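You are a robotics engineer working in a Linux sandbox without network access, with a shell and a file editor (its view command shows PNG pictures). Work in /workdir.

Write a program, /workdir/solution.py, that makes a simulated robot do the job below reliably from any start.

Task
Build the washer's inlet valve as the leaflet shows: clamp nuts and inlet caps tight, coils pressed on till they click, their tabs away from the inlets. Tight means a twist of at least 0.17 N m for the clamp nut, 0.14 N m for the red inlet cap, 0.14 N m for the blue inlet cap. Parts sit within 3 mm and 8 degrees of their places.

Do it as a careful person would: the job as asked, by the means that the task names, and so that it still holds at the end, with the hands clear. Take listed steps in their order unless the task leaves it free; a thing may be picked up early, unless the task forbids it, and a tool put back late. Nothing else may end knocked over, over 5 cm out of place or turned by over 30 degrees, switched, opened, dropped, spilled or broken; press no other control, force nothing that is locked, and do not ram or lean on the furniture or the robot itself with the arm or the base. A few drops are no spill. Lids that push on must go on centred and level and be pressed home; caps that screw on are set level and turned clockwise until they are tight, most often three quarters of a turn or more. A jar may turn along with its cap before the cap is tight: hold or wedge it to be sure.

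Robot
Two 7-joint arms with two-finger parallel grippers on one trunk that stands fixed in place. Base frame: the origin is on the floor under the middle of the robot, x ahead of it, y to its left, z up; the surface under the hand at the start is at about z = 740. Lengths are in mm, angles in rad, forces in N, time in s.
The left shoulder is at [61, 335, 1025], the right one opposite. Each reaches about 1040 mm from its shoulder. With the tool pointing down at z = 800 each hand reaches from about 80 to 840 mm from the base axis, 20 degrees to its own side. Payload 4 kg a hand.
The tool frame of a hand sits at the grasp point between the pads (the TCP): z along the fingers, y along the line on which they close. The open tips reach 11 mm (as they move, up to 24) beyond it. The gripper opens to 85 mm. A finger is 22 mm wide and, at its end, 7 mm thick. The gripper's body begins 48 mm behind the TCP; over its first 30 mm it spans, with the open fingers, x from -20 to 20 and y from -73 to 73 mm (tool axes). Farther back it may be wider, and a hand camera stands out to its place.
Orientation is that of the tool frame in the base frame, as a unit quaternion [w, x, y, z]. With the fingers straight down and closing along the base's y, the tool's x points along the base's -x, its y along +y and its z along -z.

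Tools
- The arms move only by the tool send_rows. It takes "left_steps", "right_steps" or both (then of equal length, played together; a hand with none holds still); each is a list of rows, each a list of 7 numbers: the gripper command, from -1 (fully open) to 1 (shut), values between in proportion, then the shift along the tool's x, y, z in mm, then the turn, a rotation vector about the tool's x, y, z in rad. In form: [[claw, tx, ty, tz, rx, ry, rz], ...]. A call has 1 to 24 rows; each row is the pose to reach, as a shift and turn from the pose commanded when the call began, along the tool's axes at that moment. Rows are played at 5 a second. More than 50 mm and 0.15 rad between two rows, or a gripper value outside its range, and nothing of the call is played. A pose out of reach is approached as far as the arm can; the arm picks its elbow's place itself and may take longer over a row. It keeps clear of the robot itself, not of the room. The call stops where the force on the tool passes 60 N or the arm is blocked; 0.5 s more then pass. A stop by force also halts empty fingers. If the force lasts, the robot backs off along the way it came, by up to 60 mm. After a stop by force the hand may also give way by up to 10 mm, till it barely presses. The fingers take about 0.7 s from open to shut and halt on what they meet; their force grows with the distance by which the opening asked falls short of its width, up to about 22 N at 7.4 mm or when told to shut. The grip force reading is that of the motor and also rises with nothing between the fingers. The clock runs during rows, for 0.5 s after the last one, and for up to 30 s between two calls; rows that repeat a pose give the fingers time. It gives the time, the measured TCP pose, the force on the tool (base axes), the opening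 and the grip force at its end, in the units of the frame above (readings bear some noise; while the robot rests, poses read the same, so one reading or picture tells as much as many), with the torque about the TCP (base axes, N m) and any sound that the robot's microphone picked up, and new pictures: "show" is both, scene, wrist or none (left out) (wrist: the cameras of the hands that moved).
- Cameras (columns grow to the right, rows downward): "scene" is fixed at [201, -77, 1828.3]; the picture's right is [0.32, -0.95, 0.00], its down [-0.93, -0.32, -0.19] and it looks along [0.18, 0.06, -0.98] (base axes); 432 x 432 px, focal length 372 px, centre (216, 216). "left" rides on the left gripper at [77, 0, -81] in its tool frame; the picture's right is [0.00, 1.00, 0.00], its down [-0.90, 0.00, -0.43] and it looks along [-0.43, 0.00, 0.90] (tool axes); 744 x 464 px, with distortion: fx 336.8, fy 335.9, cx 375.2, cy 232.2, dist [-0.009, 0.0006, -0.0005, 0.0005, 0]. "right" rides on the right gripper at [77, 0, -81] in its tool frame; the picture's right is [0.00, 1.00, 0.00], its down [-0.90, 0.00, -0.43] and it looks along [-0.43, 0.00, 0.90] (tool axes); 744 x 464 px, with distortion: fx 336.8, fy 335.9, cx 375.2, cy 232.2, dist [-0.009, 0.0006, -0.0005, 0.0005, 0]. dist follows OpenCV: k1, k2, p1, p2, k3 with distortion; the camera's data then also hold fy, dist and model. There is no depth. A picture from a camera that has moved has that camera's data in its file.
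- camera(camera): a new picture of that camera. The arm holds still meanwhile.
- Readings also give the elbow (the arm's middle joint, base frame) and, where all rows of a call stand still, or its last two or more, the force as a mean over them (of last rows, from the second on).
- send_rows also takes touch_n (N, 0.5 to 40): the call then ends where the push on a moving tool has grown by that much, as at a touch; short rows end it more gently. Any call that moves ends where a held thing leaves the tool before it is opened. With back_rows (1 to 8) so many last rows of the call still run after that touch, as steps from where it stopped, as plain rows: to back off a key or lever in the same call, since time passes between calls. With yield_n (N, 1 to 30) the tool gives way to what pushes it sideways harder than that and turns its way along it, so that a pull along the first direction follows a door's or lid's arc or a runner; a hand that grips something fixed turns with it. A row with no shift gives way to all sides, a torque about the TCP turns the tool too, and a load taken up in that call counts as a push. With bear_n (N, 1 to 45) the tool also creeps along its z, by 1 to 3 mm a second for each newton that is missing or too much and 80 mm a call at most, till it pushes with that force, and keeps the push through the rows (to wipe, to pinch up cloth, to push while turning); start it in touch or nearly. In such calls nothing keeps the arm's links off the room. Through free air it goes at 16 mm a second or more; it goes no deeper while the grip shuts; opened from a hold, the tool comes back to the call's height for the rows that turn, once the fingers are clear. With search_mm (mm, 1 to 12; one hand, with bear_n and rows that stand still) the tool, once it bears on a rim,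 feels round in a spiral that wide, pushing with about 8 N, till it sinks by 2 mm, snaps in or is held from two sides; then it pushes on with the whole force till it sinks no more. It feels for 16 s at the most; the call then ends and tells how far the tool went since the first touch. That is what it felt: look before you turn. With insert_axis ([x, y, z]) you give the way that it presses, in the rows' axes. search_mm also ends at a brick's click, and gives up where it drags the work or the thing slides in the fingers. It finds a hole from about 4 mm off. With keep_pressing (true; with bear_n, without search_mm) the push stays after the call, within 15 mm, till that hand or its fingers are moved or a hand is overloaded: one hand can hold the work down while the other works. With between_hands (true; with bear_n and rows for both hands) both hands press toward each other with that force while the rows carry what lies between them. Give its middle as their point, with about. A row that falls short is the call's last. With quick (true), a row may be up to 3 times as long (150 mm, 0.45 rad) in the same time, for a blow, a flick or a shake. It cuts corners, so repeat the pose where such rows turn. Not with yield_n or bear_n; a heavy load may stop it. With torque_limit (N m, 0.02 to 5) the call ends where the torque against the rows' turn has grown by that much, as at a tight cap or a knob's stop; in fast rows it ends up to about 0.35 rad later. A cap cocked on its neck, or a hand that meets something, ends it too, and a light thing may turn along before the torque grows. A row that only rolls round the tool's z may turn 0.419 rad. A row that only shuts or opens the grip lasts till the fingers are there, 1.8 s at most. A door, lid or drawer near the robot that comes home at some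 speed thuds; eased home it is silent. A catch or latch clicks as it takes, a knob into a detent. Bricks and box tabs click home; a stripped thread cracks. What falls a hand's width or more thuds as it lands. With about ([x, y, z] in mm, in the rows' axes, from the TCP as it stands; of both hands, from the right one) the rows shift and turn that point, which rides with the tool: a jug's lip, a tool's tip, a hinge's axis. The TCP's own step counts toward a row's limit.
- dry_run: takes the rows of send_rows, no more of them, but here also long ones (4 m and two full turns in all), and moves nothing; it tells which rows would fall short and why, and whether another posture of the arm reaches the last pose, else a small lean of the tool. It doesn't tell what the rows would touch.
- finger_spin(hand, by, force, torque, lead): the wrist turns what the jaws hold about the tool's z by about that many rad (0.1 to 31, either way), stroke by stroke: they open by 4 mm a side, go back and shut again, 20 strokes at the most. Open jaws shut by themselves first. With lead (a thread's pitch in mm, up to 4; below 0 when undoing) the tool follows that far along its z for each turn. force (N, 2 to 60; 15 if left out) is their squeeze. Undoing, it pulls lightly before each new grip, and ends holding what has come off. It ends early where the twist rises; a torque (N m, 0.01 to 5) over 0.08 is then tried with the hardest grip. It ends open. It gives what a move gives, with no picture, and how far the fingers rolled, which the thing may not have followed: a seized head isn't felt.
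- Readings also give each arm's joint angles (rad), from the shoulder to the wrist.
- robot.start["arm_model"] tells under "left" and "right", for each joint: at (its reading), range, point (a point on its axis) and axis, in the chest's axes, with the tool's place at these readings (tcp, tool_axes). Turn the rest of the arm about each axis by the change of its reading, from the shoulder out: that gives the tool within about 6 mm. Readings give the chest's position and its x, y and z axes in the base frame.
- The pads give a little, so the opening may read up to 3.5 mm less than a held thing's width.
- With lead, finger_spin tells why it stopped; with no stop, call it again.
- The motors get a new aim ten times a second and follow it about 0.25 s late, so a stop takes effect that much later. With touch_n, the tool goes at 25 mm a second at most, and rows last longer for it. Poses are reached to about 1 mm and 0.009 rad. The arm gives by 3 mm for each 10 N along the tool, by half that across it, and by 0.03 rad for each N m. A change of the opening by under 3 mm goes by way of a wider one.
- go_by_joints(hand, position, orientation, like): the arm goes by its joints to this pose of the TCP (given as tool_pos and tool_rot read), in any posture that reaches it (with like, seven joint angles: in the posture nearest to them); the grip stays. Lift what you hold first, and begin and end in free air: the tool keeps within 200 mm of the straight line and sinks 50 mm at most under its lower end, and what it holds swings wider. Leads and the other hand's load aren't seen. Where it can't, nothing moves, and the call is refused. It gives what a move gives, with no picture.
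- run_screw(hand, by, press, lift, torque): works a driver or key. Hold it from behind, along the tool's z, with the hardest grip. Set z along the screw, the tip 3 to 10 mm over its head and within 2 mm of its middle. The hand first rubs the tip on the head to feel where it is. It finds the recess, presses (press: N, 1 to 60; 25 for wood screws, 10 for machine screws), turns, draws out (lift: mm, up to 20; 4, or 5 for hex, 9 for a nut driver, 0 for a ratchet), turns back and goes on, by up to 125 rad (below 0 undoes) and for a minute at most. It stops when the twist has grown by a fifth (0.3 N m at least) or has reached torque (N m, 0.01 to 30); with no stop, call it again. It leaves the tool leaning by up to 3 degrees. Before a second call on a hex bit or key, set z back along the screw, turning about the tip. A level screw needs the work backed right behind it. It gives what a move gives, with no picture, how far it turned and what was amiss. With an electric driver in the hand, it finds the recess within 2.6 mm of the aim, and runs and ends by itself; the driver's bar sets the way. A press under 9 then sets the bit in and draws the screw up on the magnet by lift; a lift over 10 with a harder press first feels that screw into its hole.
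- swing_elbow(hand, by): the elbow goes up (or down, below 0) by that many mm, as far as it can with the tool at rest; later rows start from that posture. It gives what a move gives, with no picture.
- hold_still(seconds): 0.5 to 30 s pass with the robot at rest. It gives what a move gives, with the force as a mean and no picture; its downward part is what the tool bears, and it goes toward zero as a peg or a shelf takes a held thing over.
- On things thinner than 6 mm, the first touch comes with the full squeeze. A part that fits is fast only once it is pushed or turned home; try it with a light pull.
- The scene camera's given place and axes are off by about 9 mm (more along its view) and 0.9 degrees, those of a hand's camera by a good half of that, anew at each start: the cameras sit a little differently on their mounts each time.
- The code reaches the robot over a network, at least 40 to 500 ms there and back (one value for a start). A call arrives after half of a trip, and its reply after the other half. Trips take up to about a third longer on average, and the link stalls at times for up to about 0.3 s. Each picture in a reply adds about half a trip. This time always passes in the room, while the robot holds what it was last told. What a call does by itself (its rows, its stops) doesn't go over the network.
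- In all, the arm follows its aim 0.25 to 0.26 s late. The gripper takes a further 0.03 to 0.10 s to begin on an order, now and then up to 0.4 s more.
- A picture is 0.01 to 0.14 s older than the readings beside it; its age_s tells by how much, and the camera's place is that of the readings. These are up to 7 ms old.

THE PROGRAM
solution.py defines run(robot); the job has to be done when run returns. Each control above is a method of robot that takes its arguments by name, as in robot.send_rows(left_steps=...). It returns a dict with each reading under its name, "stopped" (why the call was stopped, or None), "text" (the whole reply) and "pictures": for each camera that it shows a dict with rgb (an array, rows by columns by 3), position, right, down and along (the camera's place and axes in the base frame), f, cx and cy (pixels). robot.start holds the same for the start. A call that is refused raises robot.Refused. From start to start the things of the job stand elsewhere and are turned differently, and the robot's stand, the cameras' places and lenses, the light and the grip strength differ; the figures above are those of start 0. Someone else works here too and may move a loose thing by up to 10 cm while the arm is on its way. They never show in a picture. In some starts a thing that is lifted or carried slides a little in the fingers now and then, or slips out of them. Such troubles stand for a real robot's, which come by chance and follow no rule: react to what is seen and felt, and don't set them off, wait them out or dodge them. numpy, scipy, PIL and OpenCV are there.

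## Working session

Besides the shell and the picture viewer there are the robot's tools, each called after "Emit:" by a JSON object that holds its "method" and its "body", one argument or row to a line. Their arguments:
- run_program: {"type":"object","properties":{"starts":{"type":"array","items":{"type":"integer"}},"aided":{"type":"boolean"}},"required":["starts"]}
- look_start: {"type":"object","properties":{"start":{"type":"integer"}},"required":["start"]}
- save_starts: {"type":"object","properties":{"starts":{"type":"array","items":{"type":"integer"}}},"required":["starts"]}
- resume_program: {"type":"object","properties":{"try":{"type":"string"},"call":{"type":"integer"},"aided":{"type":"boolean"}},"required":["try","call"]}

Start 0 reads:
time: 0.0
left_tool_pos: [440.2, 132.6, 1049.9]
left_tool_rot: [0.0, 0.0, 1.0, 0.0]
left_contact_force: [-0.8, 0.1, -0.4]
left_torque: [-0.02, 0.0, 0.01]
left_finger_gap: 85.3
left_gripper_force: 0.0
left_joint angles: [0.148, 0.33, -0.461, 1.484, 0.148, 1.361, 2.524]
left_elbow: [192.9, 316.4, 1422.7]
right_tool_pos: [474.3, -265.4, 1006.1]
right_tool_rot: [0.0, 0.0, 1.0, 0.0]
right_contact_force: [-0.5, -0.4, 0.7]
right_torque: [0.01, 0.02, 0.01]
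right_finger_gap: 85.0
right_gripper_force: 0.0
right_joint angles: [-0.618, 0.607, -1.271, 1.604, 0.59, 1.374, 2.419]
right_elbow: [245.3, -473.5, 1373.7]
chest position: [0.0, 0.1, 1024.8]
chest axes: [[1.0, 0.0004, 0.0], [-0.0004, 1.0, 0.0], [0.0, 0.0, 1.0]]
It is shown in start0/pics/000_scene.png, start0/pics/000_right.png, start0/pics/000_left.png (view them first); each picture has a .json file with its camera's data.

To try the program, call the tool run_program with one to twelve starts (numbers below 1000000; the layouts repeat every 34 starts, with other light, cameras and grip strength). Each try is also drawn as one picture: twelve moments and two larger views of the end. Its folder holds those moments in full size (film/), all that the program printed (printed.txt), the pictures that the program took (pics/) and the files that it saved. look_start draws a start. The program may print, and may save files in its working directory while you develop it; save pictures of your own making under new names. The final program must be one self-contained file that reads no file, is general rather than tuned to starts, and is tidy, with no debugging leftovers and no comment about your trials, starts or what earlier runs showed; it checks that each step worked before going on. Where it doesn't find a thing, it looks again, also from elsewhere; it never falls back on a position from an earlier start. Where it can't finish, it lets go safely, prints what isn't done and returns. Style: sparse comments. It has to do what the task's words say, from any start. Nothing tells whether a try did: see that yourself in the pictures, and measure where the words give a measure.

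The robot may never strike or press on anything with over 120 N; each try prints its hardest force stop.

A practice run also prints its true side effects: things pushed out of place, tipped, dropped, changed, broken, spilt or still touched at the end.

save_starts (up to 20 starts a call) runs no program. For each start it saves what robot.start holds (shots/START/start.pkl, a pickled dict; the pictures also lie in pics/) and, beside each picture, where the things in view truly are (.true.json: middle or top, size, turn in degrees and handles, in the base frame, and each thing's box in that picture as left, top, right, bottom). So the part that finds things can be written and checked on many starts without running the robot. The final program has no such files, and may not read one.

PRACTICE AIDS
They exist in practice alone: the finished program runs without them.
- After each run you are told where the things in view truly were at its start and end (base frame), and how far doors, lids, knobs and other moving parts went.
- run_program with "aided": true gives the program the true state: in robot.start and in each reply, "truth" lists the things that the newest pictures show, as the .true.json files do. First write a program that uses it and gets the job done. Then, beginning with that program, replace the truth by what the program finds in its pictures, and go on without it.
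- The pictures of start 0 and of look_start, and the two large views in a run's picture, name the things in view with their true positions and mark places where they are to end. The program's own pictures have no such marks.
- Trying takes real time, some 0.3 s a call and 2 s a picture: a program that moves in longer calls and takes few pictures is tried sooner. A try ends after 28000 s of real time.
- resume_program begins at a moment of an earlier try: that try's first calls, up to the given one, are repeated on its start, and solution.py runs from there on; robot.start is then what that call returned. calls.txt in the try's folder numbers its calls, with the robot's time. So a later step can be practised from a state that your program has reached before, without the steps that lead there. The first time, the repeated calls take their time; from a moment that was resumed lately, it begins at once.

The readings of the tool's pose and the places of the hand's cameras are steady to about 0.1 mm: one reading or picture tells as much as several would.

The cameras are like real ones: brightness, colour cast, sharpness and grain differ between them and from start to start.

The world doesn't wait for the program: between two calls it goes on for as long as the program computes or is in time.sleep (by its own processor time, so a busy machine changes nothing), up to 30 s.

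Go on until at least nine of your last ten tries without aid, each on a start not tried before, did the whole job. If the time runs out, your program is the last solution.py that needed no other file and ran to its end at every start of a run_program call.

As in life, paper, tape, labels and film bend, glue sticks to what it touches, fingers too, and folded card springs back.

```bash
cd /workdir; ls -laR . | head -50; nproc; python3 -V; pip list 2>/dev/null
```

```text
.:
total 16
drwxr-xr-x  4 agent agent 4096 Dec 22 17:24 .
drwxr-xr-x 22 root  root  4096 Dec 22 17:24 ..
drwxr-xr-x  2 agent agent 4096 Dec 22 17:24 pics
drwxr-xr-x  3 agent agent 4096 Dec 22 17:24 start0

./pics:
total 8
drwxr-xr-x 2 agent agent 4096 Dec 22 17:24 .
drwxr-xr-x 4 agent agent 4096 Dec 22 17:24 ..

./start0:
total 12
drwxr-xr-x 3 agent agent 4096 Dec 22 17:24 .
drwxr-xr-x 4 agent agent 4096 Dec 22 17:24 ..
drwxr-xr-x 2 agent agent 4096 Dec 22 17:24 pics

./start0/pics:
total 1080
drwxr-xr-x 2 agent agent   4096 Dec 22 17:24 .
drwxr-xr-x 3 agent agent   4096 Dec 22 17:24 ..
-rw-r--r-- 1 agent agent    270 Jan  1  1970 000_left.json
-rw-r--r-- 1 agent agent 429402 Jan  1  1970 000_left.png
-rw-r--r-- 1 agent agent    269 Jan  1  1970 000_right.json
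-rw-r--r-- 1 agent agent 383793 Jan  1  1970 000_right.png
-rw-r--r-- 1 agent agent    196 Jan  1  1970 000_scene.json
-rw-r--r-- 1 agent agent 267790 Jan  1  1970 000_scene.png
2
Python 3.13.15
```

View /workdir/start0/pics/000_scene.png

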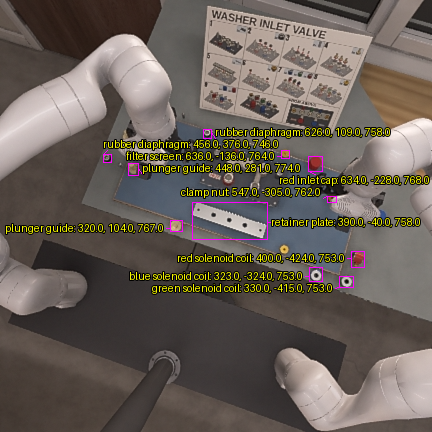

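View /workdir/start0/pics/000_right.png

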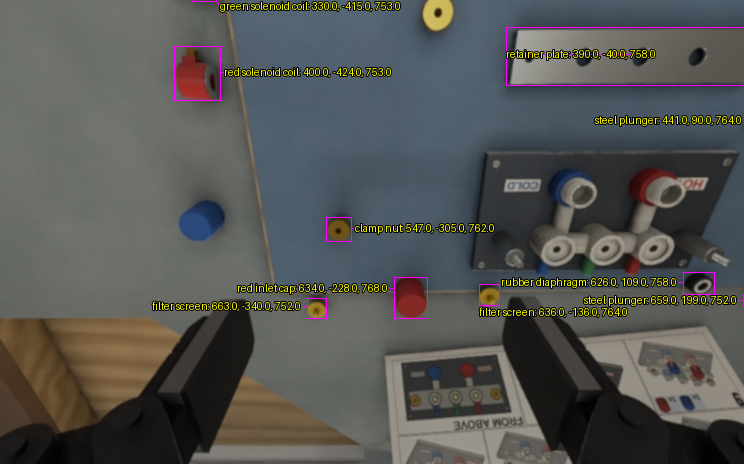

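View /workdir/start0/pics/000_left.png

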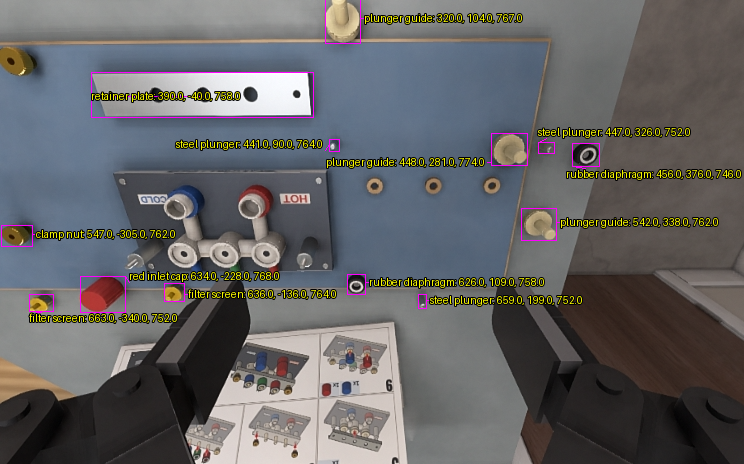

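Emit:
{"method": "save_starts", "body": {
  "starts": [0,1,2,3,4,5,6,7,8,9,10,11,12,13,14,15,16,17,18,19]
}}

```text
shots/0: start.pkl, pics/000_scene.true.json, pics/000_right.true.json, pics/000_left.true.json
shots/1: start.pkl, pics/000_scene.true.json, pics/000_right.true.json, pics/000_left.true.json
shots/2: start.pkl, pics/000_scene.true.json, pics/000_right.true.json, pics/000_left.true.json
shots/3: start.pkl, pics/000_scene.true.json, pics/000_right.true.json, pics/000_left.true.json
shots/4: start.pkl, pics/000_scene.true.json, pics/000_right.true.json, pics/000_left.true.json
shots/5: start.pkl, pics/000_scene.true.json, pics/000_right.true.json, pics/000_left.true.json
shots/6: start.pkl, pics/000_scene.true.json, pics/000_right.true.json, pics/000_left.true.json
shots/7: start.pkl, pics/000_scene.true.json, pics/000_right.true.json, pics/000_left.true.json
shots/8: start.pkl, pics/000_scene.true.json, pics/000_right.true.json, pics/000_left.true.json
shots/9: start.pkl, pics/000_scene.true.json, pics/000_right.true.json, pics/000_left.true.json
shots/10: start.pkl, pics/000_scene.true.json, pics/000_right.true.json, pics/000_left.true.json
shots/11: start.pkl, pics/000_scene.true.json, pics/000_right.true.json, pics/000_left.true.json
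shots/12: start.pkl, pics/000_scene.true.json, pics/000_right.true.json, pics/000_left.true.json
shots/13: start.pkl, pics/000_scene.true.json, pics/000_right.true.json, pics/000_left.true.json
shots/14: start.pkl, pics/000_scene.true.json, pics/000_right.true.json, pics/000_left.true.json
shots/15: start.pkl, pics/000_scene.true.json, pics/000_right.true.json, pics/000_left.true.json
shots/16: start.pkl, pics/000_scene.true.json, pics/000_right.true.json, pics/000_left.true.json
shots/17: start.pkl, pics/000_scene.true.json, pics/000_right.true.json, pics/000_left.true.json
shots/18: start.pkl, pics/000_scene.true.json, pics/000_right.true.json, pics/000_left.true.json
shots/19: start.pkl, pics/000_scene.true.json, pics/000_right.true.json, pics/000_left.true.json
```

```bash
cd /workdir; cat start0/pics/*.json; echo; python3 -c "
import numpy, scipy, cv2, PIL; print(numpy.__version__, scipy.__version__, cv2.__version__, PIL.__version__)"; free -g; python3 -c "import torch" ; python3 -c "import sklearn"; python3 -c "import matplotlib"; which gcc g++ cc clang; lscpu | head -40
```

```text
{"position": [363.8, 132.7, 1131.8], "right": [-0.0015, 1.0, 0.0004], "down": [0.9023, 0.0013, 0.4312], "along": [0.4312, 0.001, -0.9023], "f": 336.8, "cx": 375.2, "cy": 232.2, "fy": 335.9, "dist": [-0.009, 0.0006, -0.0005, 0.0005, 0], "model": "radial", "age_s": 0.018}{"position": [397.4, -264.3, 1087.4], "right": [-0.0015, 1.0, 0.0011], "down": [0.902, 0.0008, 0.4315], "along": [0.4315, 0.0016, -0.902], "f": 336.8, "cx": 375.2, "cy": 232.2, "fy": 335.9, "dist": [-0.009, 0.0006, -0.0005, 0.0005, 0], "model": "radial", "age_s": 0.03}{"position": [201.0, -77.0, 1828.3], "right": [0.3218, -0.9468, 0.0], "down": [-0.9299, -0.3161, -0.1881], "along": [0.1781, 0.0605, -0.9821], "f": 372.1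, "cx": 216.0, "cy": 216.0, "age_s": 0.043}
2.3.5 1.16.1 4.12.0 12.3.0
               total        used        free      shared  buff/cache   available
Mem:               3           0           3           0           0           3
Swap:              0           0           0Traceback (most recent call last):
  File "<string>", line 1, in <module>
    import torch
ModuleNotFoundError: No module named 'torch'
Traceback (most recent call last):
  File "<string>", line 1, in <module>
    import sklearn
ModuleNotFoundError: No module named 'sklearn'
Traceback (most recent call last):
  File "<string>", line 1, in <module>
    import matplotlib
ModuleNotFoundError: No module named 'matplotlib'
which: no gcc in (/usr/local/sbin:/usr/local/bin:/usr/sbin:/usr/bin:/sbin:/bin)
which: no g++ in (/usr/local/sbin:/usr/local/bin:/usr/sbin:/usr/bin:/sbin:/bin)
which: no cc in (/usr/local/sbin:/usr/local/bin:/usr/sbin:/usr/bin:/sbin:/bin)
which: no clang in (/usr/local/sbin:/usr/local/bin:/usr/sbin:/usr/bin:/sbin:/bin)
bash: lscpu: command not found
```

Emit:
{"method": "save_starts", "body": {
  "starts": [20,21,22,23,24,25,26,27,28,29,30,31,32,33]
}}

```text
shots/20: start.pkl, pics/000_scene.true.json, pics/000_right.true.json, pics/000_left.true.json
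shots/21: start.pkl, pics/000_scene.true.json, pics/000_right.true.json, pics/000_left.true.json
shots/22: start.pkl, pics/000_scene.true.json, pics/000_right.true.json, pics/000_left.true.json
shots/23: start.pkl, pics/000_scene.true.json, pics/000_right.true.json, pics/000_left.true.json
shots/24: start.pkl, pics/000_scene.true.json, pics/000_right.true.json, pics/000_left.true.json
shots/25: start.pkl, pics/000_scene.true.json, pics/000_right.true.json, pics/000_left.true.json
shots/26: start.pkl, pics/000_scene.true.json, pics/000_right.true.json, pics/000_left.true.json
shots/27: start.pkl, pics/000_scene.true.json, pics/000_right.true.json, pics/000_left.true.json
shots/28: start.pkl, pics/000_scene.true.json, pics/000_right.true.json, pics/000_left.true.json
shots/29: start.pkl, pics/000_scene.true.json, pics/000_right.true.json, pics/000_left.true.json
shots/30: start.pkl, pics/000_scene.true.json, pics/000_right.true.json, pics/000_left.true.json
shots/31: start.pkl, pics/000_scene.true.json, pics/000_right.true.json, pics/000_left.true.json
shots/32: start.pkl, pics/000_scene.true.json, pics/000_right.true.json, pics/000_left.true.json
shots/33: start.pkl, pics/000_scene.true.json, pics/000_right.true.json, pics/000_left.true.json
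```

```bash
cd /workdir; mkdir -p tmp; python3 -c "
import cv2, numpy as np
ims=[cv2.imread(f'shots/{i}/pics/000_scene.png') for i in range(34)]
for k in range(3):
  sub=ims[k*12:k*12+12]
  while len(sub)<12: sub.append(np.zeros_like(ims[0]))
  cv2.imwrite(f'tmp/scenes{k}.png', np.vstack([np.hstack(sub[r*4:r*4+4]) for r in range(3)]))
cv2.imwrite('tmp/a.png', cv2.resize(ims[0][0:300,80:400],None,fx=4,fy=4,interpolation=cv2.INTER_CUBIC))
"
```

```text
(no output)
```

View /workdir/tmp/scenes0.png

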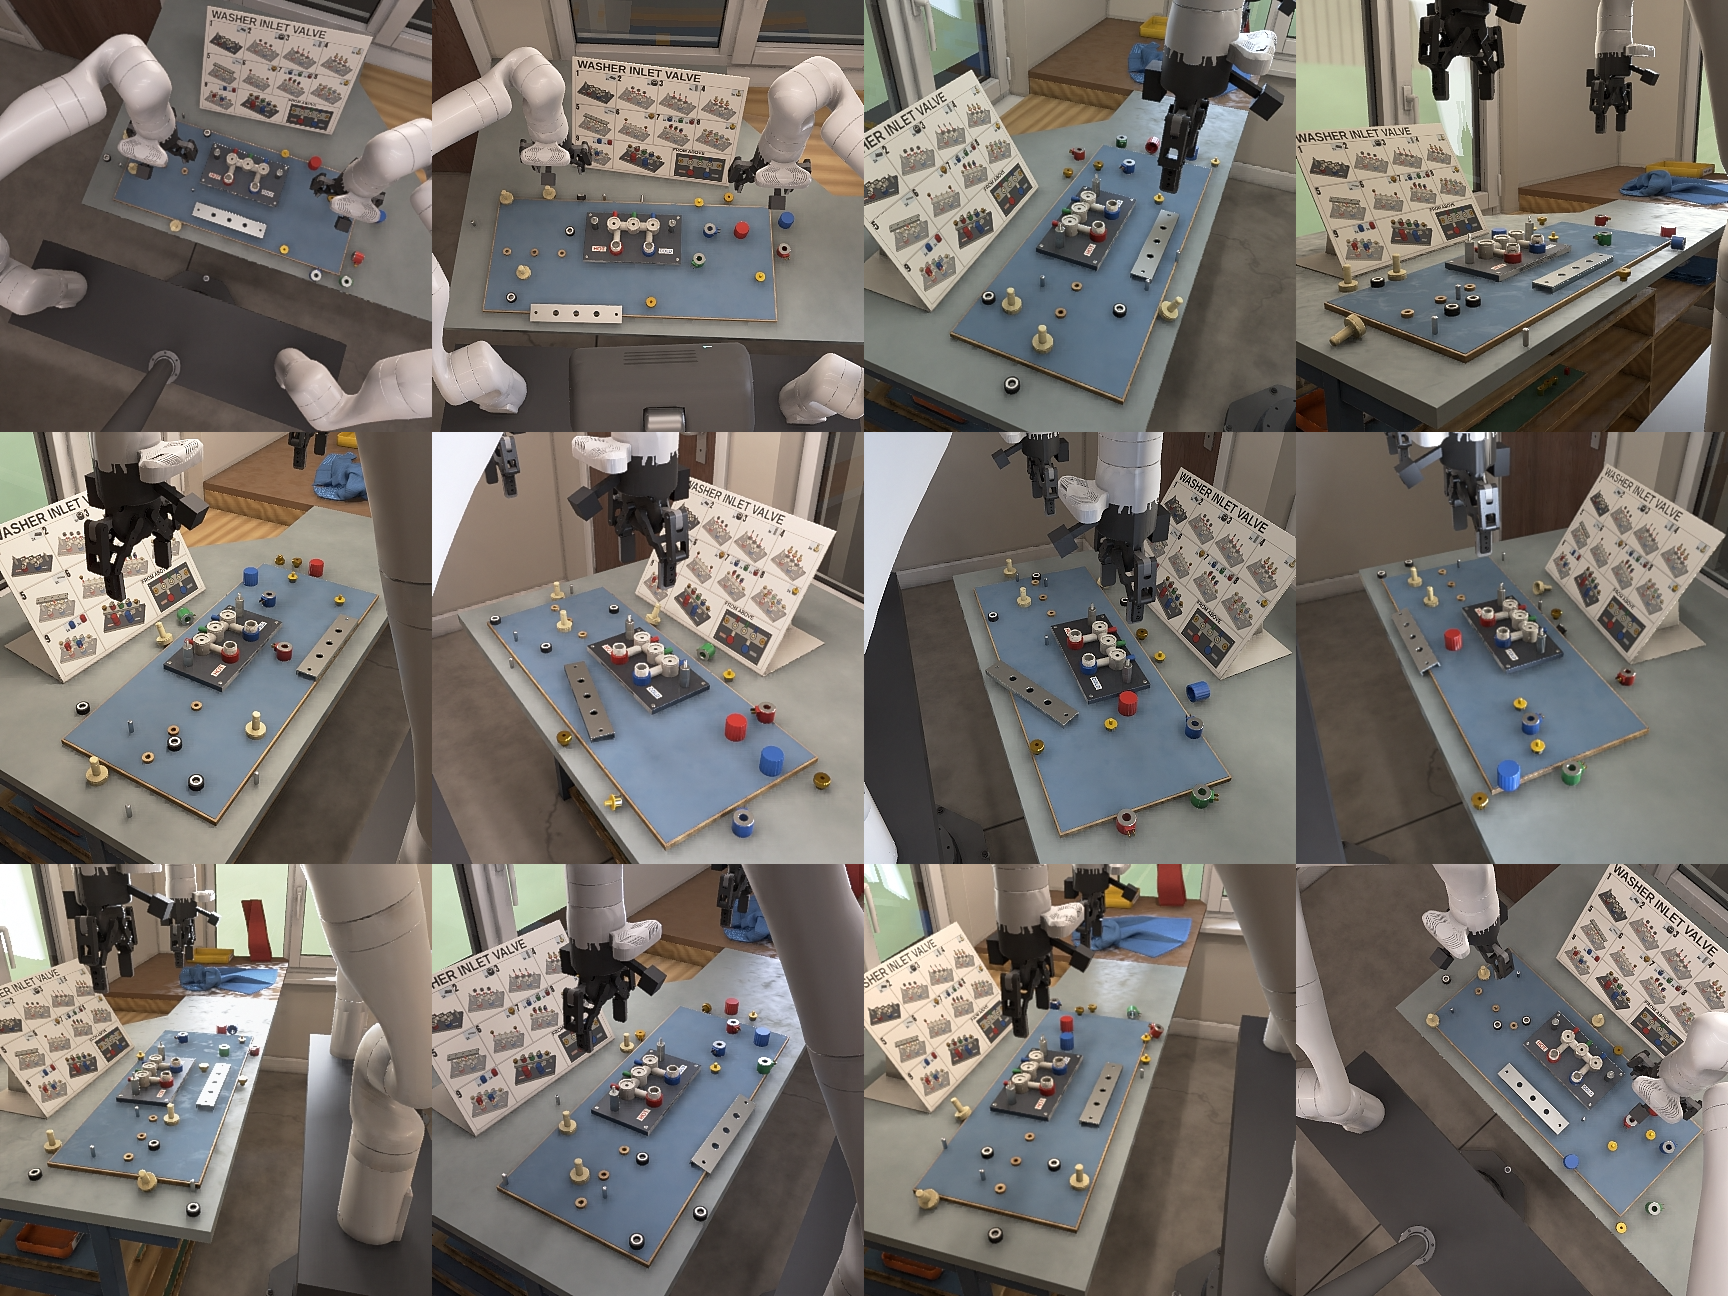

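View /workdir/tmp/a.png

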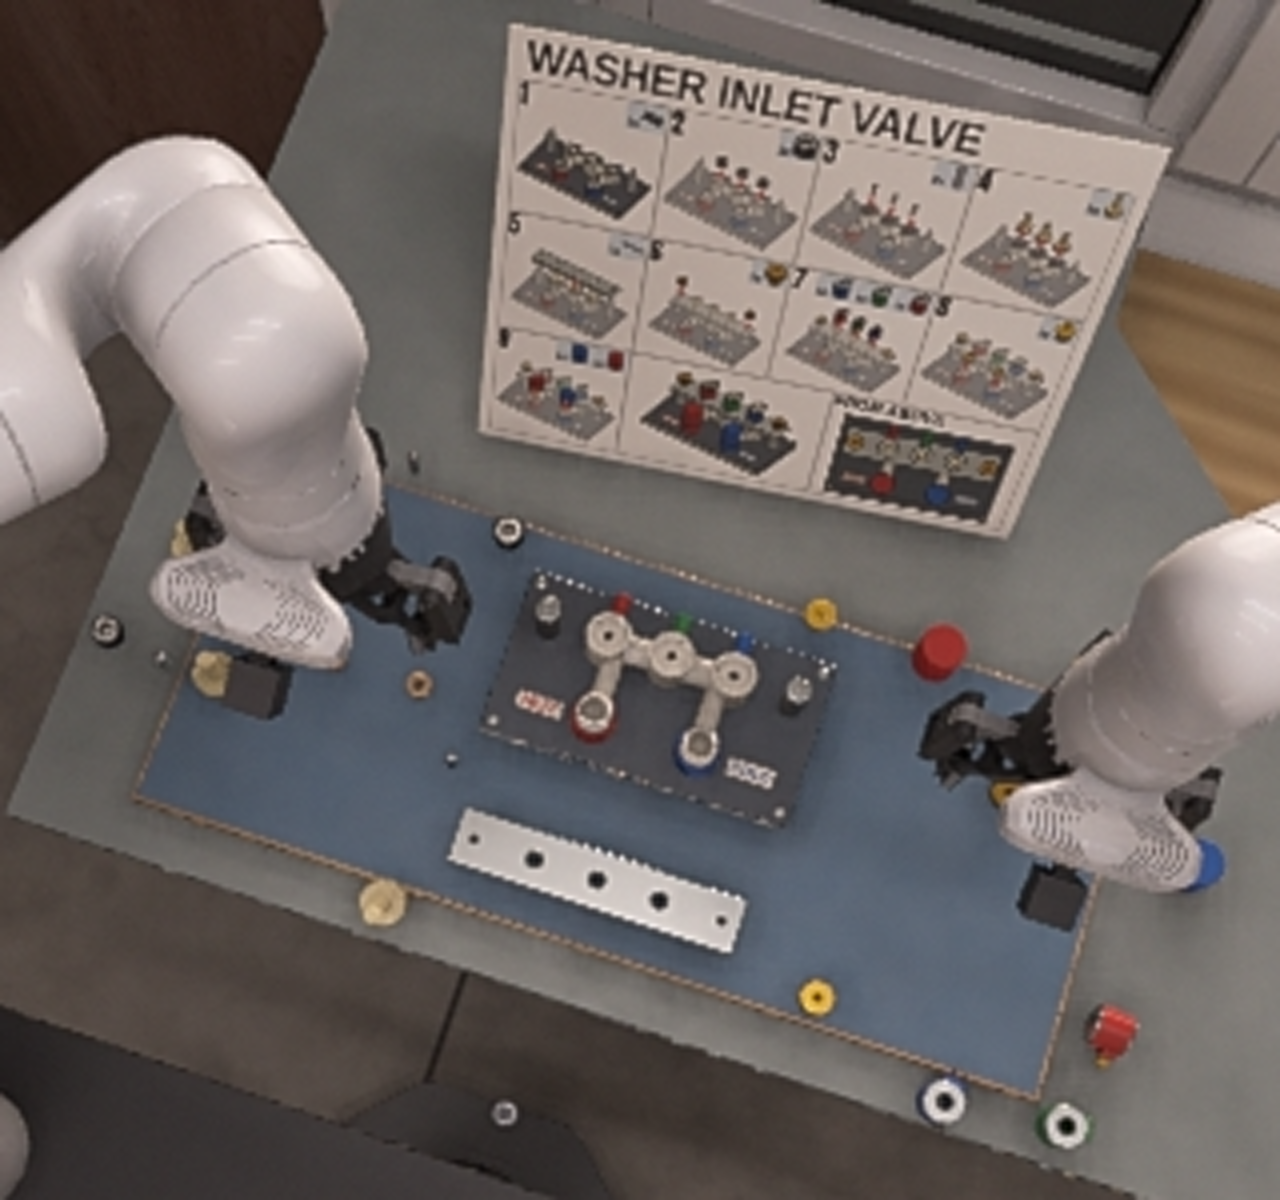

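View /workdir/tmp/scenes1.png

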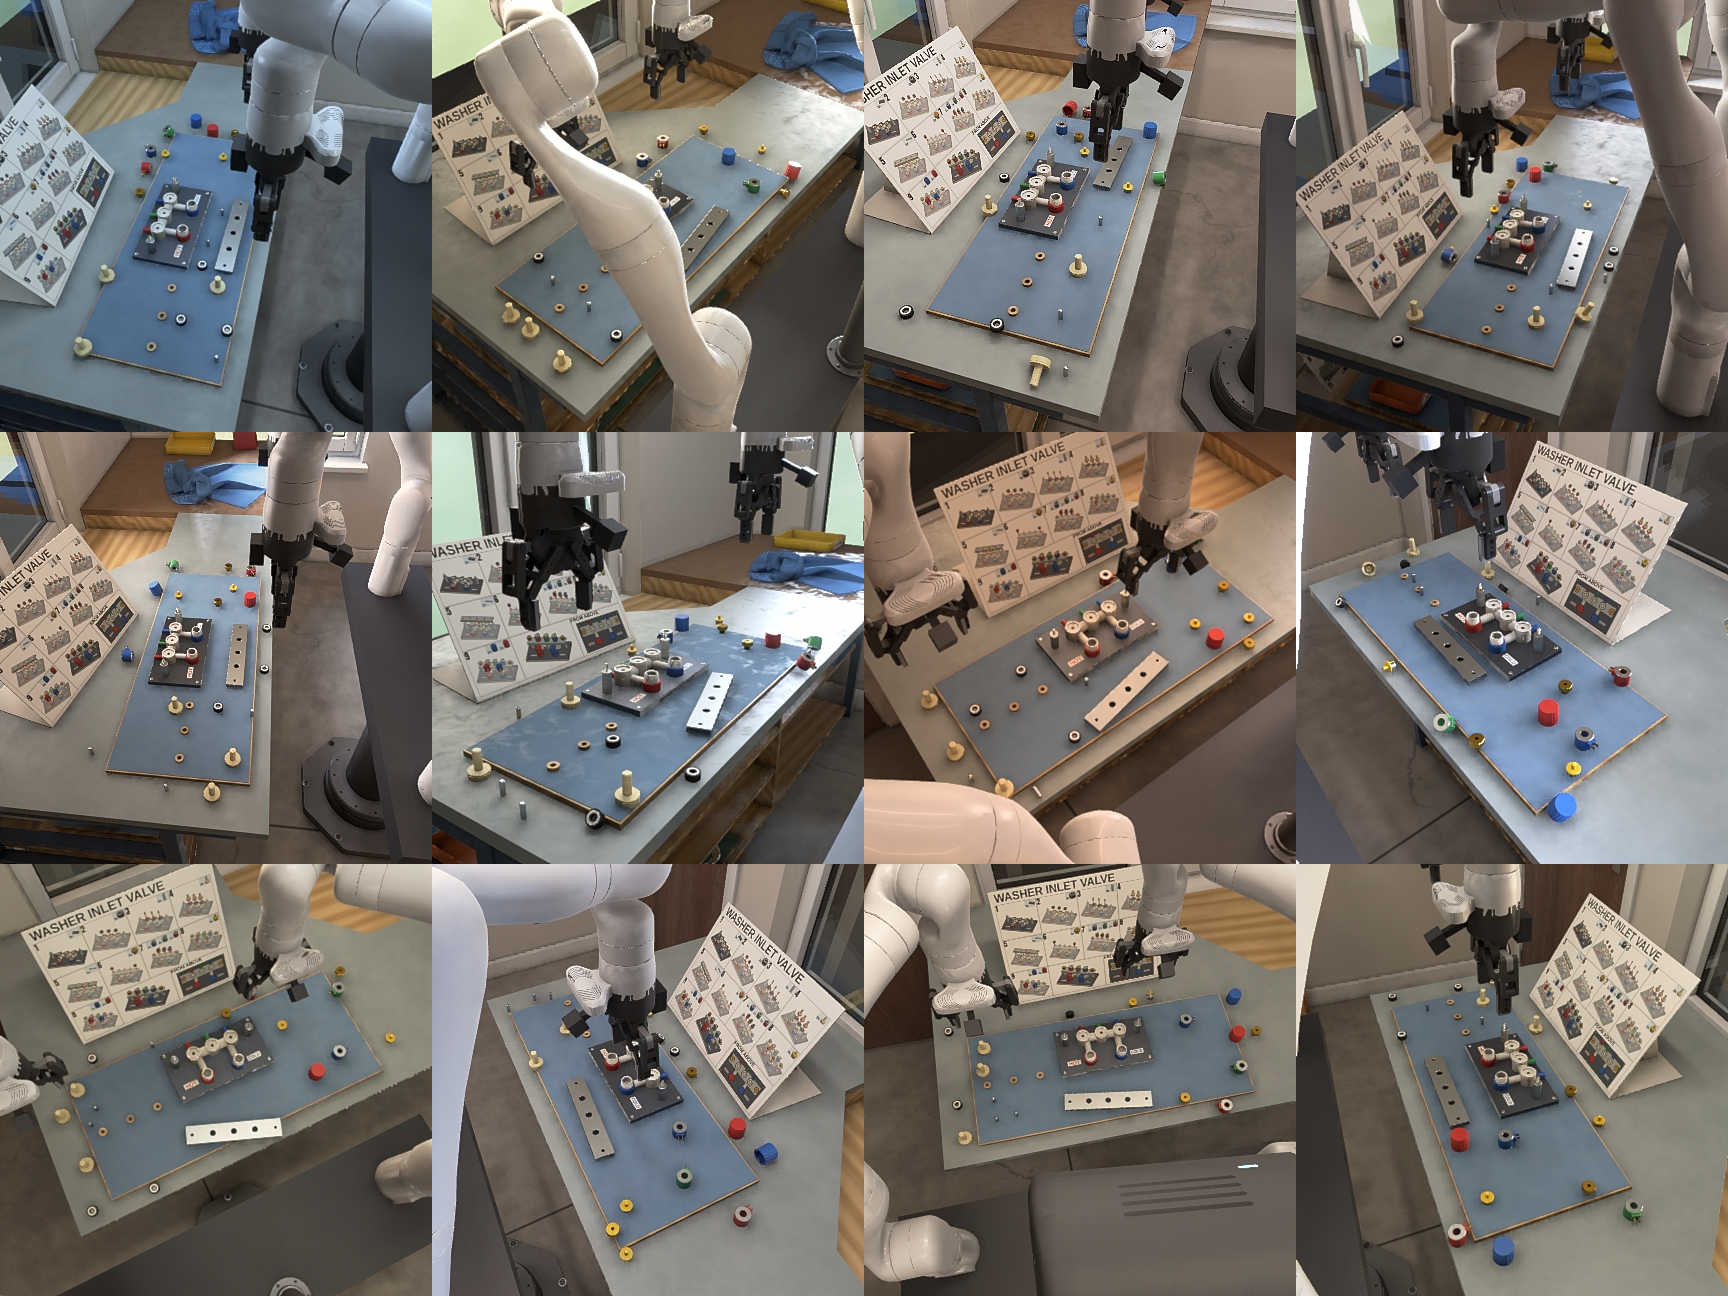

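```bash
cd /workdir; cat > tmp/tab.py <<'E'
import json, collections, pickle
allt=collections.defaultdict(list)
for i in range(34):
    th={}
    for c in ['scene','left','right']:
        for x in json.load(open(f'shots/{i}/pics/000_{c}.true.json'))['things']:
            th[(x['name'],tuple(x['centre']))]=x
    s=pickle.load(open(f'shots/{i}/start.pkl','rb'))
    cnt=collections.Counter(k[0] for k in th)
    print(i,len(th), s['left_tool_pos'], s['right_tool_pos'], '|', ', '.join(f"{x['name'].replace('solenoid ','').replace('rubber ','').replace('steel ','').replace('inlet ','').replace('plunger guide','guide')}:{x['tilt']}" for x in th.values() if x['tilt']>2))
    for x in th.values(): allt[x['name']].append(x)
for n,l in allt.items():
    print(n,len(l), collections.Counter(tuple(x['size']) for x in l), sorted(collections.Counter(x['tilt'] for x in l).items()))
    import numpy as np
    c=np.array([x['centre'] for x in l]); print('   ',c.min(0),c.max(0), set(k for x in l for k in x))
E
python3 tmp/tab.py
```

```text
0 16 [440.2, 132.6, 1049.9] [474.3, -265.4, 1006.1] | guide:25, red coil:90
1 16 [497.5, 219.0, 998.9] [415.1, -198.0, 1098.9] | diaphragm:53, plunger:90, retainer plate:18
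2 16 [442.2, 316.2, 1066.7] [448.4, -102.0, 1077.6] | guide:24
3 16 [486.6, 241.9, 1070.3] [496.3, -221.2, 1002.5] | guide:107, blue coil:90
4 16 [486.6, 241.6, 1068.8] [481.5, -252.3, 1079.5] | guide:22, green coil:90, clamp nut:180
5 16 [434.9, 149.0, 1082.1] [467.2, -277.8, 1084.1] | guide:25, filter screen:77, green coil:90
6 16 [504.1, 202.9, 999.1] [482.8, -249.8, 1062.3] | guide:25
7 16 [468.3, 376.8, 1056.5] [451.6, -86.1, 1072.5] | guide:107, diaphragm:48, retainer plate:18
8 16 [471.2, 270.8, 1101.1] [502.9, -205.8, 1025.2] | guide:25
9 16 [502.0, 208.2, 1029.6] [482.6, -250.0, 1054.9] | retainer plate:18, clamp nut:90
10 16 [500.0, 212.9, 1041.0] [515.8, -171.2, 1029.2] | guide:26, guide:26, red coil:25, green coil:90
11 16 [463.6, 283.8, 1087.3] [530.2, -118.4, 1010.7] | 
12 16 [408.3, 211.7, 1092.2] [499.8, -213.0, 1018.0] | red coil:90, green coil:30, clamp nut:90
13 16 [508.8, 191.3, 1023.3] [515.6, -171.8, 1028.7] | clamp nut:90
14 16 [473.1, 267.1, 1040.3] [520.6, -154.7, 1004.0] | guide:107, green coil:72
15 16 [473.9, 265.6, 1059.9] [431.4, -159.1, 1099.6] | guide:24, blue coil:90, clamp nut:7
16 16 [413.9, 199.8, 1088.4] [414.8, -198.4, 1076.7] | green coil:90, blue coil:90
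17 16 [494.9, 384.9, 1003.1] [451.2, -88.3, 1029.6] | diaphragm:40, red coil:25, green coil:35
18 16 [408.9, 358.2, 1099.7] [375.7, -22.3, 1015.7] | plunger:90
19 16 [517.7, 286.6, 1000.1] [443.3, -121.9, 1082.3] | diaphragm:49, diaphragm:40, guide:107, diaphragm:90, filter screen:77, green coil:36
20 16 [475.3, 263.6, 1038.7] [501.9, -208.8, 1002.2] | 
21 16 [427.6, 336.0, 1087.6] [455.7, -60.5, 1023.0] | diaphragm:40
22 16 [431.2, 159.6, 1090.2] [511.6, -183.3, 1034.4] | diaphragm:90, filter screen:77
23 16 [479.4, 412.5, 1081.7] [454.1, -73.0, 1070.7] | guide:107
24 16 [438.3, 139.2, 1052.4] [457.7, -293.4, 1060.2] | diaphragm:50, guide:25
25 16 [435.9, 146.0, 1099.4] [459.9, -289.5, 1020.6] | diaphragm:40
26 16 [515.5, 265.8, 1053.7] [481.1, -252.9, 1022.3] | 
27 16 [474.8, 265.2, 1062.6] [428.3, -167.2, 1105.4] | guide:107, diaphragm:90, green coil:30, blue coil:90
28 16 [456.9, 294.2, 1079.4] [438.3, -138.6, 1057.4] | guide:107, guide:28
29 16 [525.3, 139.9, 1020.4] [441.7, -316.5, 1067.3] | guide:25
30 16 [491.4, 232.0, 1060.0] [520.1, -157.0, 1024.7] | 
31 16 [489.6, 235.3, 1032.8] [518.1, -163.6, 1003.4] | red coil:90, green coil:26
32 16 [431.5, 159.2, 1078.8] [411.7, -204.6, 1087.7] | red coil:90, blue coil:90
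33 16 [475.9, 262.1, 1001.9] [451.8, -85.6, 1066.5] | green coil:90
rubber diaphragm 101 Counter({(24.0, 24.0, 12.0): 101}) [(0, 90), (40, 4), (48, 1), (49, 1), (50, 1), (53, 1), (90, 3)]
    [ 265. -117.  746.] [771. 504. 758.] {'centre', 'yaw', 'size', 'box', 'foot_top_z', 'name', 'tilt'}
steel plunger 102 Counter({(8.0, 8.0, 25.0): 102}) [(0, 100), (90, 2)]
    [ 261. -171.  744.] [782. 501. 764.] {'centre', 'yaw', 'size', 'box', 'foot_top_z', 'name', 'tilt'}
plunger guide 101 Counter({(33.0, 33.0, 44.0): 101}) [(0, 82), (22, 1), (24, 2), (25, 6), (26, 2), (28, 1), (107, 7)]
    [ 269. -179.  752.] [746. 516. 774.] {'centre', 'yaw', 'size', 'box', 'foot_top_z', 'name', 'tilt'}
retainer plate 34 Counter({(216.0, 41.0, 12.0): 34}) [(0, 31), (18, 3)]
    [ 242. -144.  752.] [525. 186. 758.] {'centre', 'yaw', 'size', 'box', 'foot_top_z', 'name', 'tilt'}
filter screen 68 Counter({(23.0, 23.0, 25.0): 68}) [(0, 65), (77, 3)]
    [ 299. -496.  751.] [734.  83. 764.] {'centre', 'yaw', 'size', 'box', 'foot_top_z', 'name', 'tilt'}
red solenoid coil 34 Counter({(30.0, 42.0, 27.0): 34}) [(0, 28), (25, 2), (90, 4)]
    [ 267. -424.  753.] [781. -71. 765.] {'centre', 'yaw', 'size', 'box', 'foot_top_z', 'name', 'tilt'}
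green solenoid coil 34 Counter({(30.0, 42.0, 27.0): 34}) [(0, 23), (26, 1), (30, 2), (35, 1), (36, 1), (72, 1), (90, 5)]
    [ 330. -485.  753.] [757. -34. 765.] {'centre', 'yaw', 'size', 'box', 'foot_top_z', 'name', 'tilt'}
blue solenoid coil 34 Counter({(30.0, 42.0, 27.0): 34}) [(0, 29), (90, 5)]
    [ 323. -466.  753.] [787. 147. 765.] {'centre', 'yaw', 'size', 'box', 'foot_top_z', 'name', 'tilt'}
clamp nut 34 Counter({(25.0, 25.0, 20.0): 34}) [(0, 29), (7, 1), (90, 3), (180, 1)]
    [ 266. -478.  750.] [764.  57. 762.] {'centre', 'yaw', 'size', 'box', 'foot_top_z', 'name', 'tilt'}
red inlet cap 2 Counter({(35.0, 35.0, 33.0): 2}) [(0, 2)]
    [ 511. -375.  768.] [ 634. -228.  768.] {'centre', 'yaw', 'size', 'box', 'foot_top_z', 'name', 'tilt'}
```

```bash
cd /workdir; mkdir -p dev; cat > dev/base0.py <<'E'
import numpy as np, cv2, time, json, pickle
from scipy.spatial.transform import Rotation as Rot

def quat_R(q): return Rot.from_quat([q[1],q[2],q[3],q[0]]).as_matrix()
def rv(v): return Rot.from_rotvec(np.asarray(v,float)).as_matrix()
DOWN=np.array([[-1,0,0],[0,1,0],[0,0,-1.]])
def down(yaw=0,pitch=0,roll=0): return rv([0,0,np.radians(yaw)])@rv([0,-np.radians(pitch),0])@rv([np.radians(roll),0,0])@DOWN
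class Bot:
    def __init__(s,robot):
        s.r=robot; s.last=dict(robot.start); s.claw={'left':-1,'right':-1}
    def upd(s,d):
        s.last.update(d); return d
    def pose(s,h): return np.array(s.last[h+'_tool_pos'],float), quat_R(s.last[h+'_tool_rot'])
    def gap(s,h,g): s.claw[h]=float(np.clip(1-2*g/85,-1,1))
    def go(s,h,p=None,R=None,step=40,astep=0.14,hold=0,**kw):
        p0,R0=s.pose(h)
        p=p0 if p is None else np.array(p,float); R=R0 if R is None else R
        d=R0.T@(p-p0); w=Rot.from_matrix(R0.T@R).as_rotvec()
        n=int(max(1,np.ceil(np.linalg.norm(d)/step),np.ceil(np.linalg.norm(w)/astep)))
        if n+hold>24:
            s.go(h,p0+(p-p0)*0.5,R0@rv(w*0.5),step,astep); return s.go(h,p,R,step,astep,hold,**kw)
        rows=[[s.claw[h],*map(float,d*min(1,(i+1)/n)),*map(float,w*min(1,(i+1)/n))] for i in range(n+hold)]
        r=s.upd(s.r.send_rows(**{h+'_steps':rows},**kw))
        if r['stopped']: print('STOPPED',r['stopped'])
        return r
    def pic(s,h):
        r=s.upd(s.r.camera(camera=h)); return r['pictures'][h]
    def look(s,h,target,dist,R):
        along=R@np.array([-0.431,0,0.902]); c=np.array(target,float)-along*dist
        s.go(h,c-R@np.array([77,0,-81.]),R,hold=1)
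        return s.pic(h)
E
cat dev/base0.py > solution.py; cat >> solution.py <<'E'
def run(robot):
    b=Bot(robot)
    print(robot.start.get('truth'))
    import os; print(os.getcwd())
    b.go('left',[400,350,1050])
    r=b.go('right',[520,-100,1000],down(0,0)); print(r['text']); print({k:v for k,v in r.items() if k not in('text','pictures')})
    b.pic('right')
    b.go('right',[600,-40,1000],down(0,25)); b.pic('right')
    for y in (-160,-40,80):
        for x,z in ((700,950),(670,880)):
            b.go('right',[x,y,z],down(0,25)); b.pic('right')
    b.go('right',[540,-40,950],down(0,0))
    for y in (-90,-40,10):
        b.go('right',[540,y,850],down(0,0)); b.pic('right')
    r=b.upd(robot.camera(camera='scene')); print(r['text'])
E
```

```text
(no output)
```

Emit:
{"method": "run_program", "body": {
  "starts": [0],
  "aided": true
}}

```text
start 0: the program ran to its end; ended at 23 s after 25 calls; force stops 0; side effects: none; picture: runs/003_start0/film.png
truly, at the start (base frame, mm): rubber diaphragm middle [456.0, 376.0, 746.0], turned -55.0 degrees; steel plunger middle [447.0, 326.0, 752.0], turned 0.0 degrees; plunger guide middle [448.0, 281.0, 774.0], turned -110.0 degrees; steel plunger middle [441.0, 90.0, 764.0], turned -115.0 degrees; plunger guide middle [542.0, 338.0, 762.0], turned -122.0 degrees; rubber diaphragm middle [626.0, 109.0, 758.0], turned -52.0 degrees; steel plunger middle [659.0, 199.0, 752.0], turned 114.0 degrees; plunger guide middle [320.0, 104.0, 767.0], turned -109.0 degrees; retainer plate middle [390.0, -40.0, 758.0], turned -90.0 degrees; filter screen middle [663.0, -340.0, 752.0], turned 78.0 degrees; filter screen middle [636.0, -136.0, 764.0], turned -44.0 degrees; red solenoid coil middle [400.0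, -424.0, 753.0], turned 176.0 degrees; green solenoid coil middle [330.0, -415.0, 753.0], turned -167.0 degrees; blue solenoid coil middle [323.0, -324.0, 753.0], turned -105.0 degrees; clamp nut middle [547.0, -305.0, 762.0], turned 113.0 degrees; red inlet cap middle [634.0, -228.0, 768.0], turned -116.0 degrees
truly, at the end (base frame, mm): rubber diaphragm middle [456.0, 376.0, 746.0], turned -55.0 degrees; steel plunger middle [447.0, 326.0, 752.0], turned 0.0 degrees; plunger guide middle [448.0, 281.0, 774.0], turned -110.0 degrees; rubber diaphragm middle [647.0, 335.0, 746.0], turned -180.0 degrees; steel plunger middle [441.0, 90.0, 764.0], turned -115.0 degrees; plunger guide middle [542.0, 338.0, 762.0], turned -122.0 degrees; rubber diaphragm middle [626.0, 109.0, 758.0], turned -52.0 degrees; steel plunger middle [659.0, 199.0, 752.0], turned 114.0 degrees; plunger guide middle [320.0, 104.0, 767.0], turned -109.0 degrees; retainer plate middle [390.0, -40.0, 758.0], turned -90.0 degrees; filter screen middle [663.0, -340.0, 752.0], turned 78.0 degrees; filter screen middle [636.0, -136.0, 764.0], turned -44.0 degrees; blue solenoid coil middle [323.0, -324.0, 753.0], turned -105.0 degrees; clamp nut middle [547.0, -305.0, 762.0], turned 113.0 degrees; red inlet cap middle [634.0, -228.0, 768.0], turned -116.0 degrees; clamp nut middle [358.0, -216.0, 762.0], turned 131.0 degrees
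ght joints allow a turn about the tool's z of": [6.283, -1.047], 'chest position': [0.0, 0.1, 1024.8], 'chest axes': [[1.0, 0.0, 0.0], [0.0, 1.0, 0.0], [0.0, 0.0, 1.0]], 'truth': [{'name': 'rubber diaphragm', 'centre': [456.0, 376.0, 746.0], 'size': [24.0, 24.0, 12.0], 'yaw': -55.0, 'tilt': 0, 'foot_top_z': [740.0, 752.0]}, {'name': 'steel plunger', 'centre': [447.0, 326.0, 752.0], 'size': [8.0, 8.0, 25.0], 'yaw': 0.0, 'tilt': 0, 'foot_top_z': [740.0, 765.0]}, {'name': 'plunger guide', 'centre': [448.0, 281.0, 774.0], 'size': [33.0, 33.0, 44.0], 'yaw': -110.0, 'tilt': 0, 'foot_top_z': [752.0, 796.0]}, {'name': 'steel plunger', 'centre': [441.0, 90.0, 764.0], 'size': [8.0, 8.0, 25.0], 'yaw': -115.0, 'tilt': 0, 'foot_top_z': [752.0, 777.0]}, {'name': 'plunger guide', 'centre': [542.0, 338.0, 762.0], 'size': [33.0, 33.0, 44.0], 'yaw': -122.0, 'tilt': 0, 'foot_top_z': [740.0, 784.0]}, {'name': 'rubber diaphragm', 'centre': [626.0, 109.0, 758.0], 'size': [24.0, 24.0, 12.0], 'yaw': -52.0, 'tilt': 0, 'foot_top_z': [752.0, 764.0]}, {'name': 'steel plunger', 'centre': [659.0, 199.0, 752.0], 'size': [8.0, 8.0, 25.0], 'yaw': 114.0, 'tilt': 0, 'foot_top_z': [740.0, 765.0]}, {'name': 'plunger guide', 'centre': [320.0, 104.0, 767.0], 'size': [33.0, 33.0, 44.0], 'yaw': -109.0, 'tilt': 25, 'foot_top_z': [738.0, 796.0]}, {'name': 'retainer plate', 'centre': [390.0, -40.0, 758.0], 'size': [216.0, 41.0, 12.0], 'yaw': -90.0, 'tilt': 0, 'foot_top_z': [752.0, 764.0]}, {'name': 'filter screen', 'centre': [663.0, -340.0, 752.0], 'size': [23.0, 23.0, 25.0], 'yaw': 78.0, 'tilt': 0, 'foot_top_z': [740.0, 765.0]}, {'name': 'filter screen', 'centre': [636.0, -136.0, 764.0], 'size': [23.0, 23.0, 25.0], 'yaw': -44.0, 'tilt': 0, 'foot_top_z': [752.0, 777.0]}, {'name': 'red solenoid coil', 'centre': [400.0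, -424.0, 753.0], 'size': [30.0, 42.0, 27.0], 'yaw': 176.0, 'tilt': 90, 'foot_top_z': [733.0, 773.0]}, {'name': 'green solenoid coil', 'centre': [330.0, -415.0, 753.0], 'size': [30.0, 42.0, 27.0], 'yaw': -167.0, 'tilt': 0, 'foot_top_z': [740.0, 767.0]}, {'name': 'blue solenoid coil', 'centre': [323.0, -324.0, 753.0], 'size': [30.0, 42.0, 27.0], 'yaw': -105.0, 'tilt': 0, 'foot_top_z': [740.0, 767.0]}, {'name': 'clamp nut', 'centre': [547.0, -305.0, 762.0], 'size': [25.0, 25.0, 20.0], 'yaw': 113.0, 'tilt': 0, 'foot_top_z': [752.0, 772.0]}, {'name': 'red inlet cap', 'centre': [634.0, -228.0, 768.0], 'size': [35.0, 35.0, 33.0], 'yaw': -116.0, 'tilt': 0, 'foot_top_z': [752.0, 785.0]}]}
taken
```

```bash
cd /workdir; ls -R runs/003_start0 | tr '\n' ' '; cut -c1-400 runs/003_start0/printed.txt | tail -n +2 | head -40; cat runs/003_start0/calls.txt | cut -c1-200 | head
```

```text
runs/003_start0: calls.txt film film.png pics printed.txt solution.py  runs/003_start0/film: 00_0s.png 01_0s.png 02_6s.png 03_6s.png 04_13s.png 05_13s.png 06_19s.png 07_19s.png 08_23s.png 09_23s.png 10_23s.png 11_23s.png  runs/003_start0/pics: 000_left.json 000_left.png 000_right.json 000_right.png 000_scene.json 000_scene.png 003_right.json 003_right.png 006_right.json 006_right.png 008_right.json 008_right.png 010_right.json 010_right.png 013_right.json 013_right.png 015_right.json 015_right.png 017_right.json 017_right.png 019_right.json 019_right.png 023_right.json 023_right.png 025_right.json 025_right.png 027_right.json 027_right.png 028_scene.json 028_scene.png /workdir/runs/003_start0
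time: 4.6
left_tool_pos: [401.4, 349.3, 1048.6]
left_tool_rot: [0.0, 0.0, 1.0, 0.0]
left_contact_force: [-1.2, -0.2, 0.1]
left_torque: [0.02, -0.01, 0.03]
left_finger_gap: 85.3
left_gripper_force: 0.0
left_joint angles: [-0.794, 0.164, -0.85, 1.731, 0.127, 1.302, 3.058]
left_elbow: [98.4, 383.1, 1440.6]
right_tool_pos: [521.6, -99.8, 1000.6]
right_tool_rot: [0.0, 0.0, 1.0, 0.0]
right_contact_force: [-0.8, -0.2, -0.3]
right_torque: [-0.02, 0.01, 0.04]
right_finger_gap: 85.0
right_gripper_force: 0.0
right_joint angles: [-0.068, 0.756, -1.089, 1.274, 0.658, 1.478, 2.192]
right_elbow: [344.7, -358.3, 1335.6]
right joints allow a turn about the tool's z of: [6.283, -1.047]
chest position: [0.0, 0.1, 1024.8]
chest axes: [[1.0, 0.0, 0.0], [0.0, 1.0, 0.0], [0.0, 0.0, 1.0]]
{'stopped': None, 'time': 4.6, 'left_tool_pos': [401.4, 349.3, 1048.6], 'left_tool_rot': [0.0, 0.0, 1.0, 0.0], 'left_contact_force': [-1.2, -0.2, 0.1], 'left_torque': [0.02, -0.01, 0.03], 'left_finger_gap': 85.3, 'left_gripper_force': 0.0, 'left_joint angles': [-0.794, 0.164, -0.85, 1.731, 0.127, 1.302, 3.058], 'left_elbow': [98.4, 383.1, 1440.6], 'right_tool_pos': [521.6, -99.8, 1000.6], 'right_t
taken
1 2.2 s send_rows
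2 4.6 s send_rows
3 4.7 s camera
4 6.3 s send_rows
5 6.5 s camera
6 9.0 s send_rows
7 9.1 s camera
8 11.0 s send_rows
9 11.1 s camera
10 12.6 s send_rows
```

View /workdir/runs/003_start0/film.png

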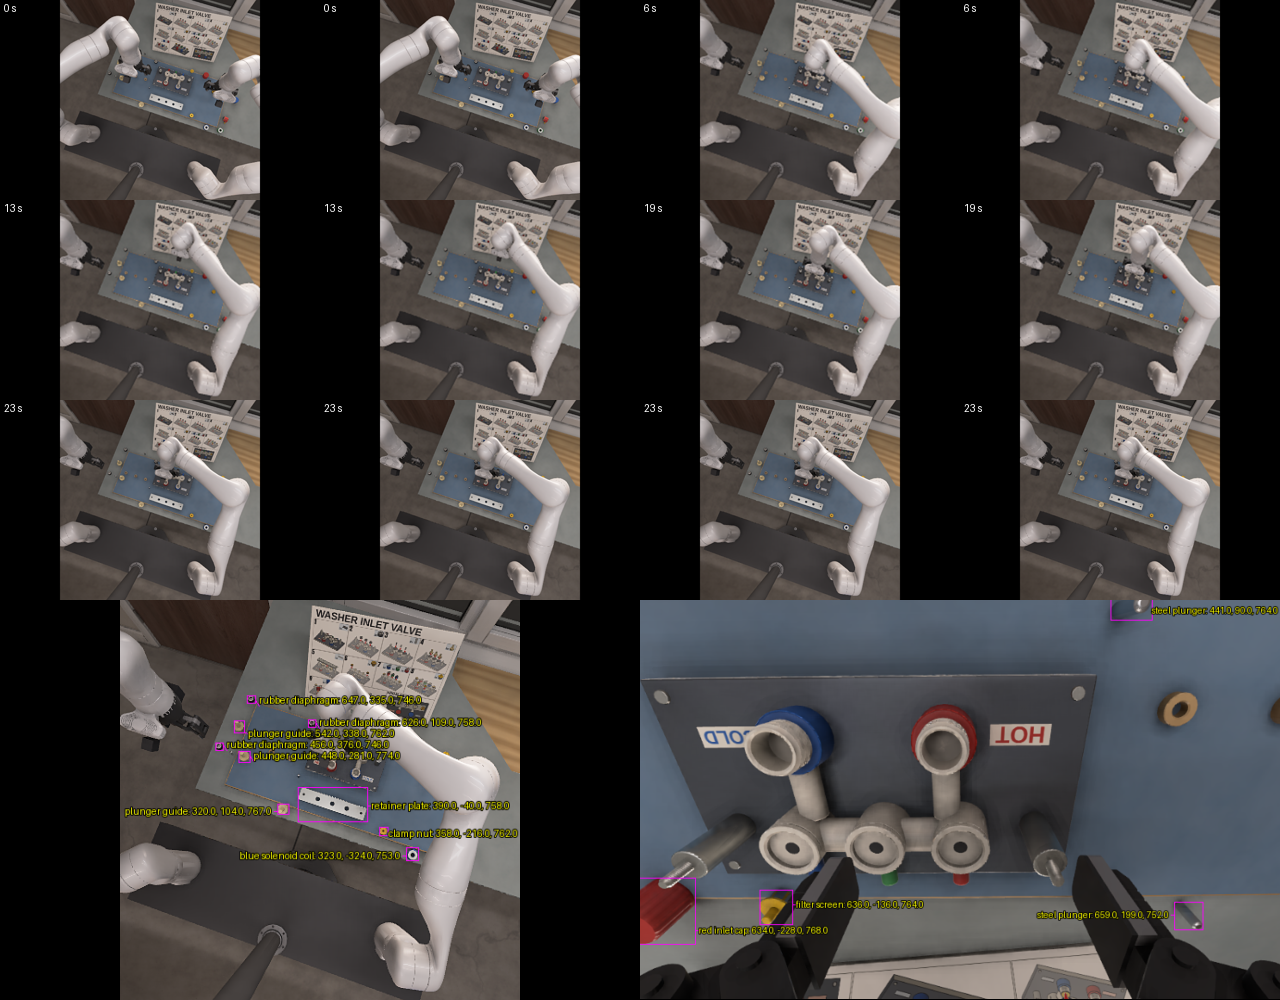

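```bash
cd /workdir; python3 -c "
import cv2, numpy as np
L=lambda n: cv2.imread(f'runs/003_start0/pics/{n:03d}_right.png')[::-1,::-1]
ims=[L(n) for n in (17,13,8,19,15,10)]
cv2.imwrite('tmp/a.png', np.vstack([np.hstack([ims[0],ims[3]]),np.hstack([ims[1],ims[4]]),np.hstack([ims[2],ims[5]])]))
"
```

```text
(no output)
```

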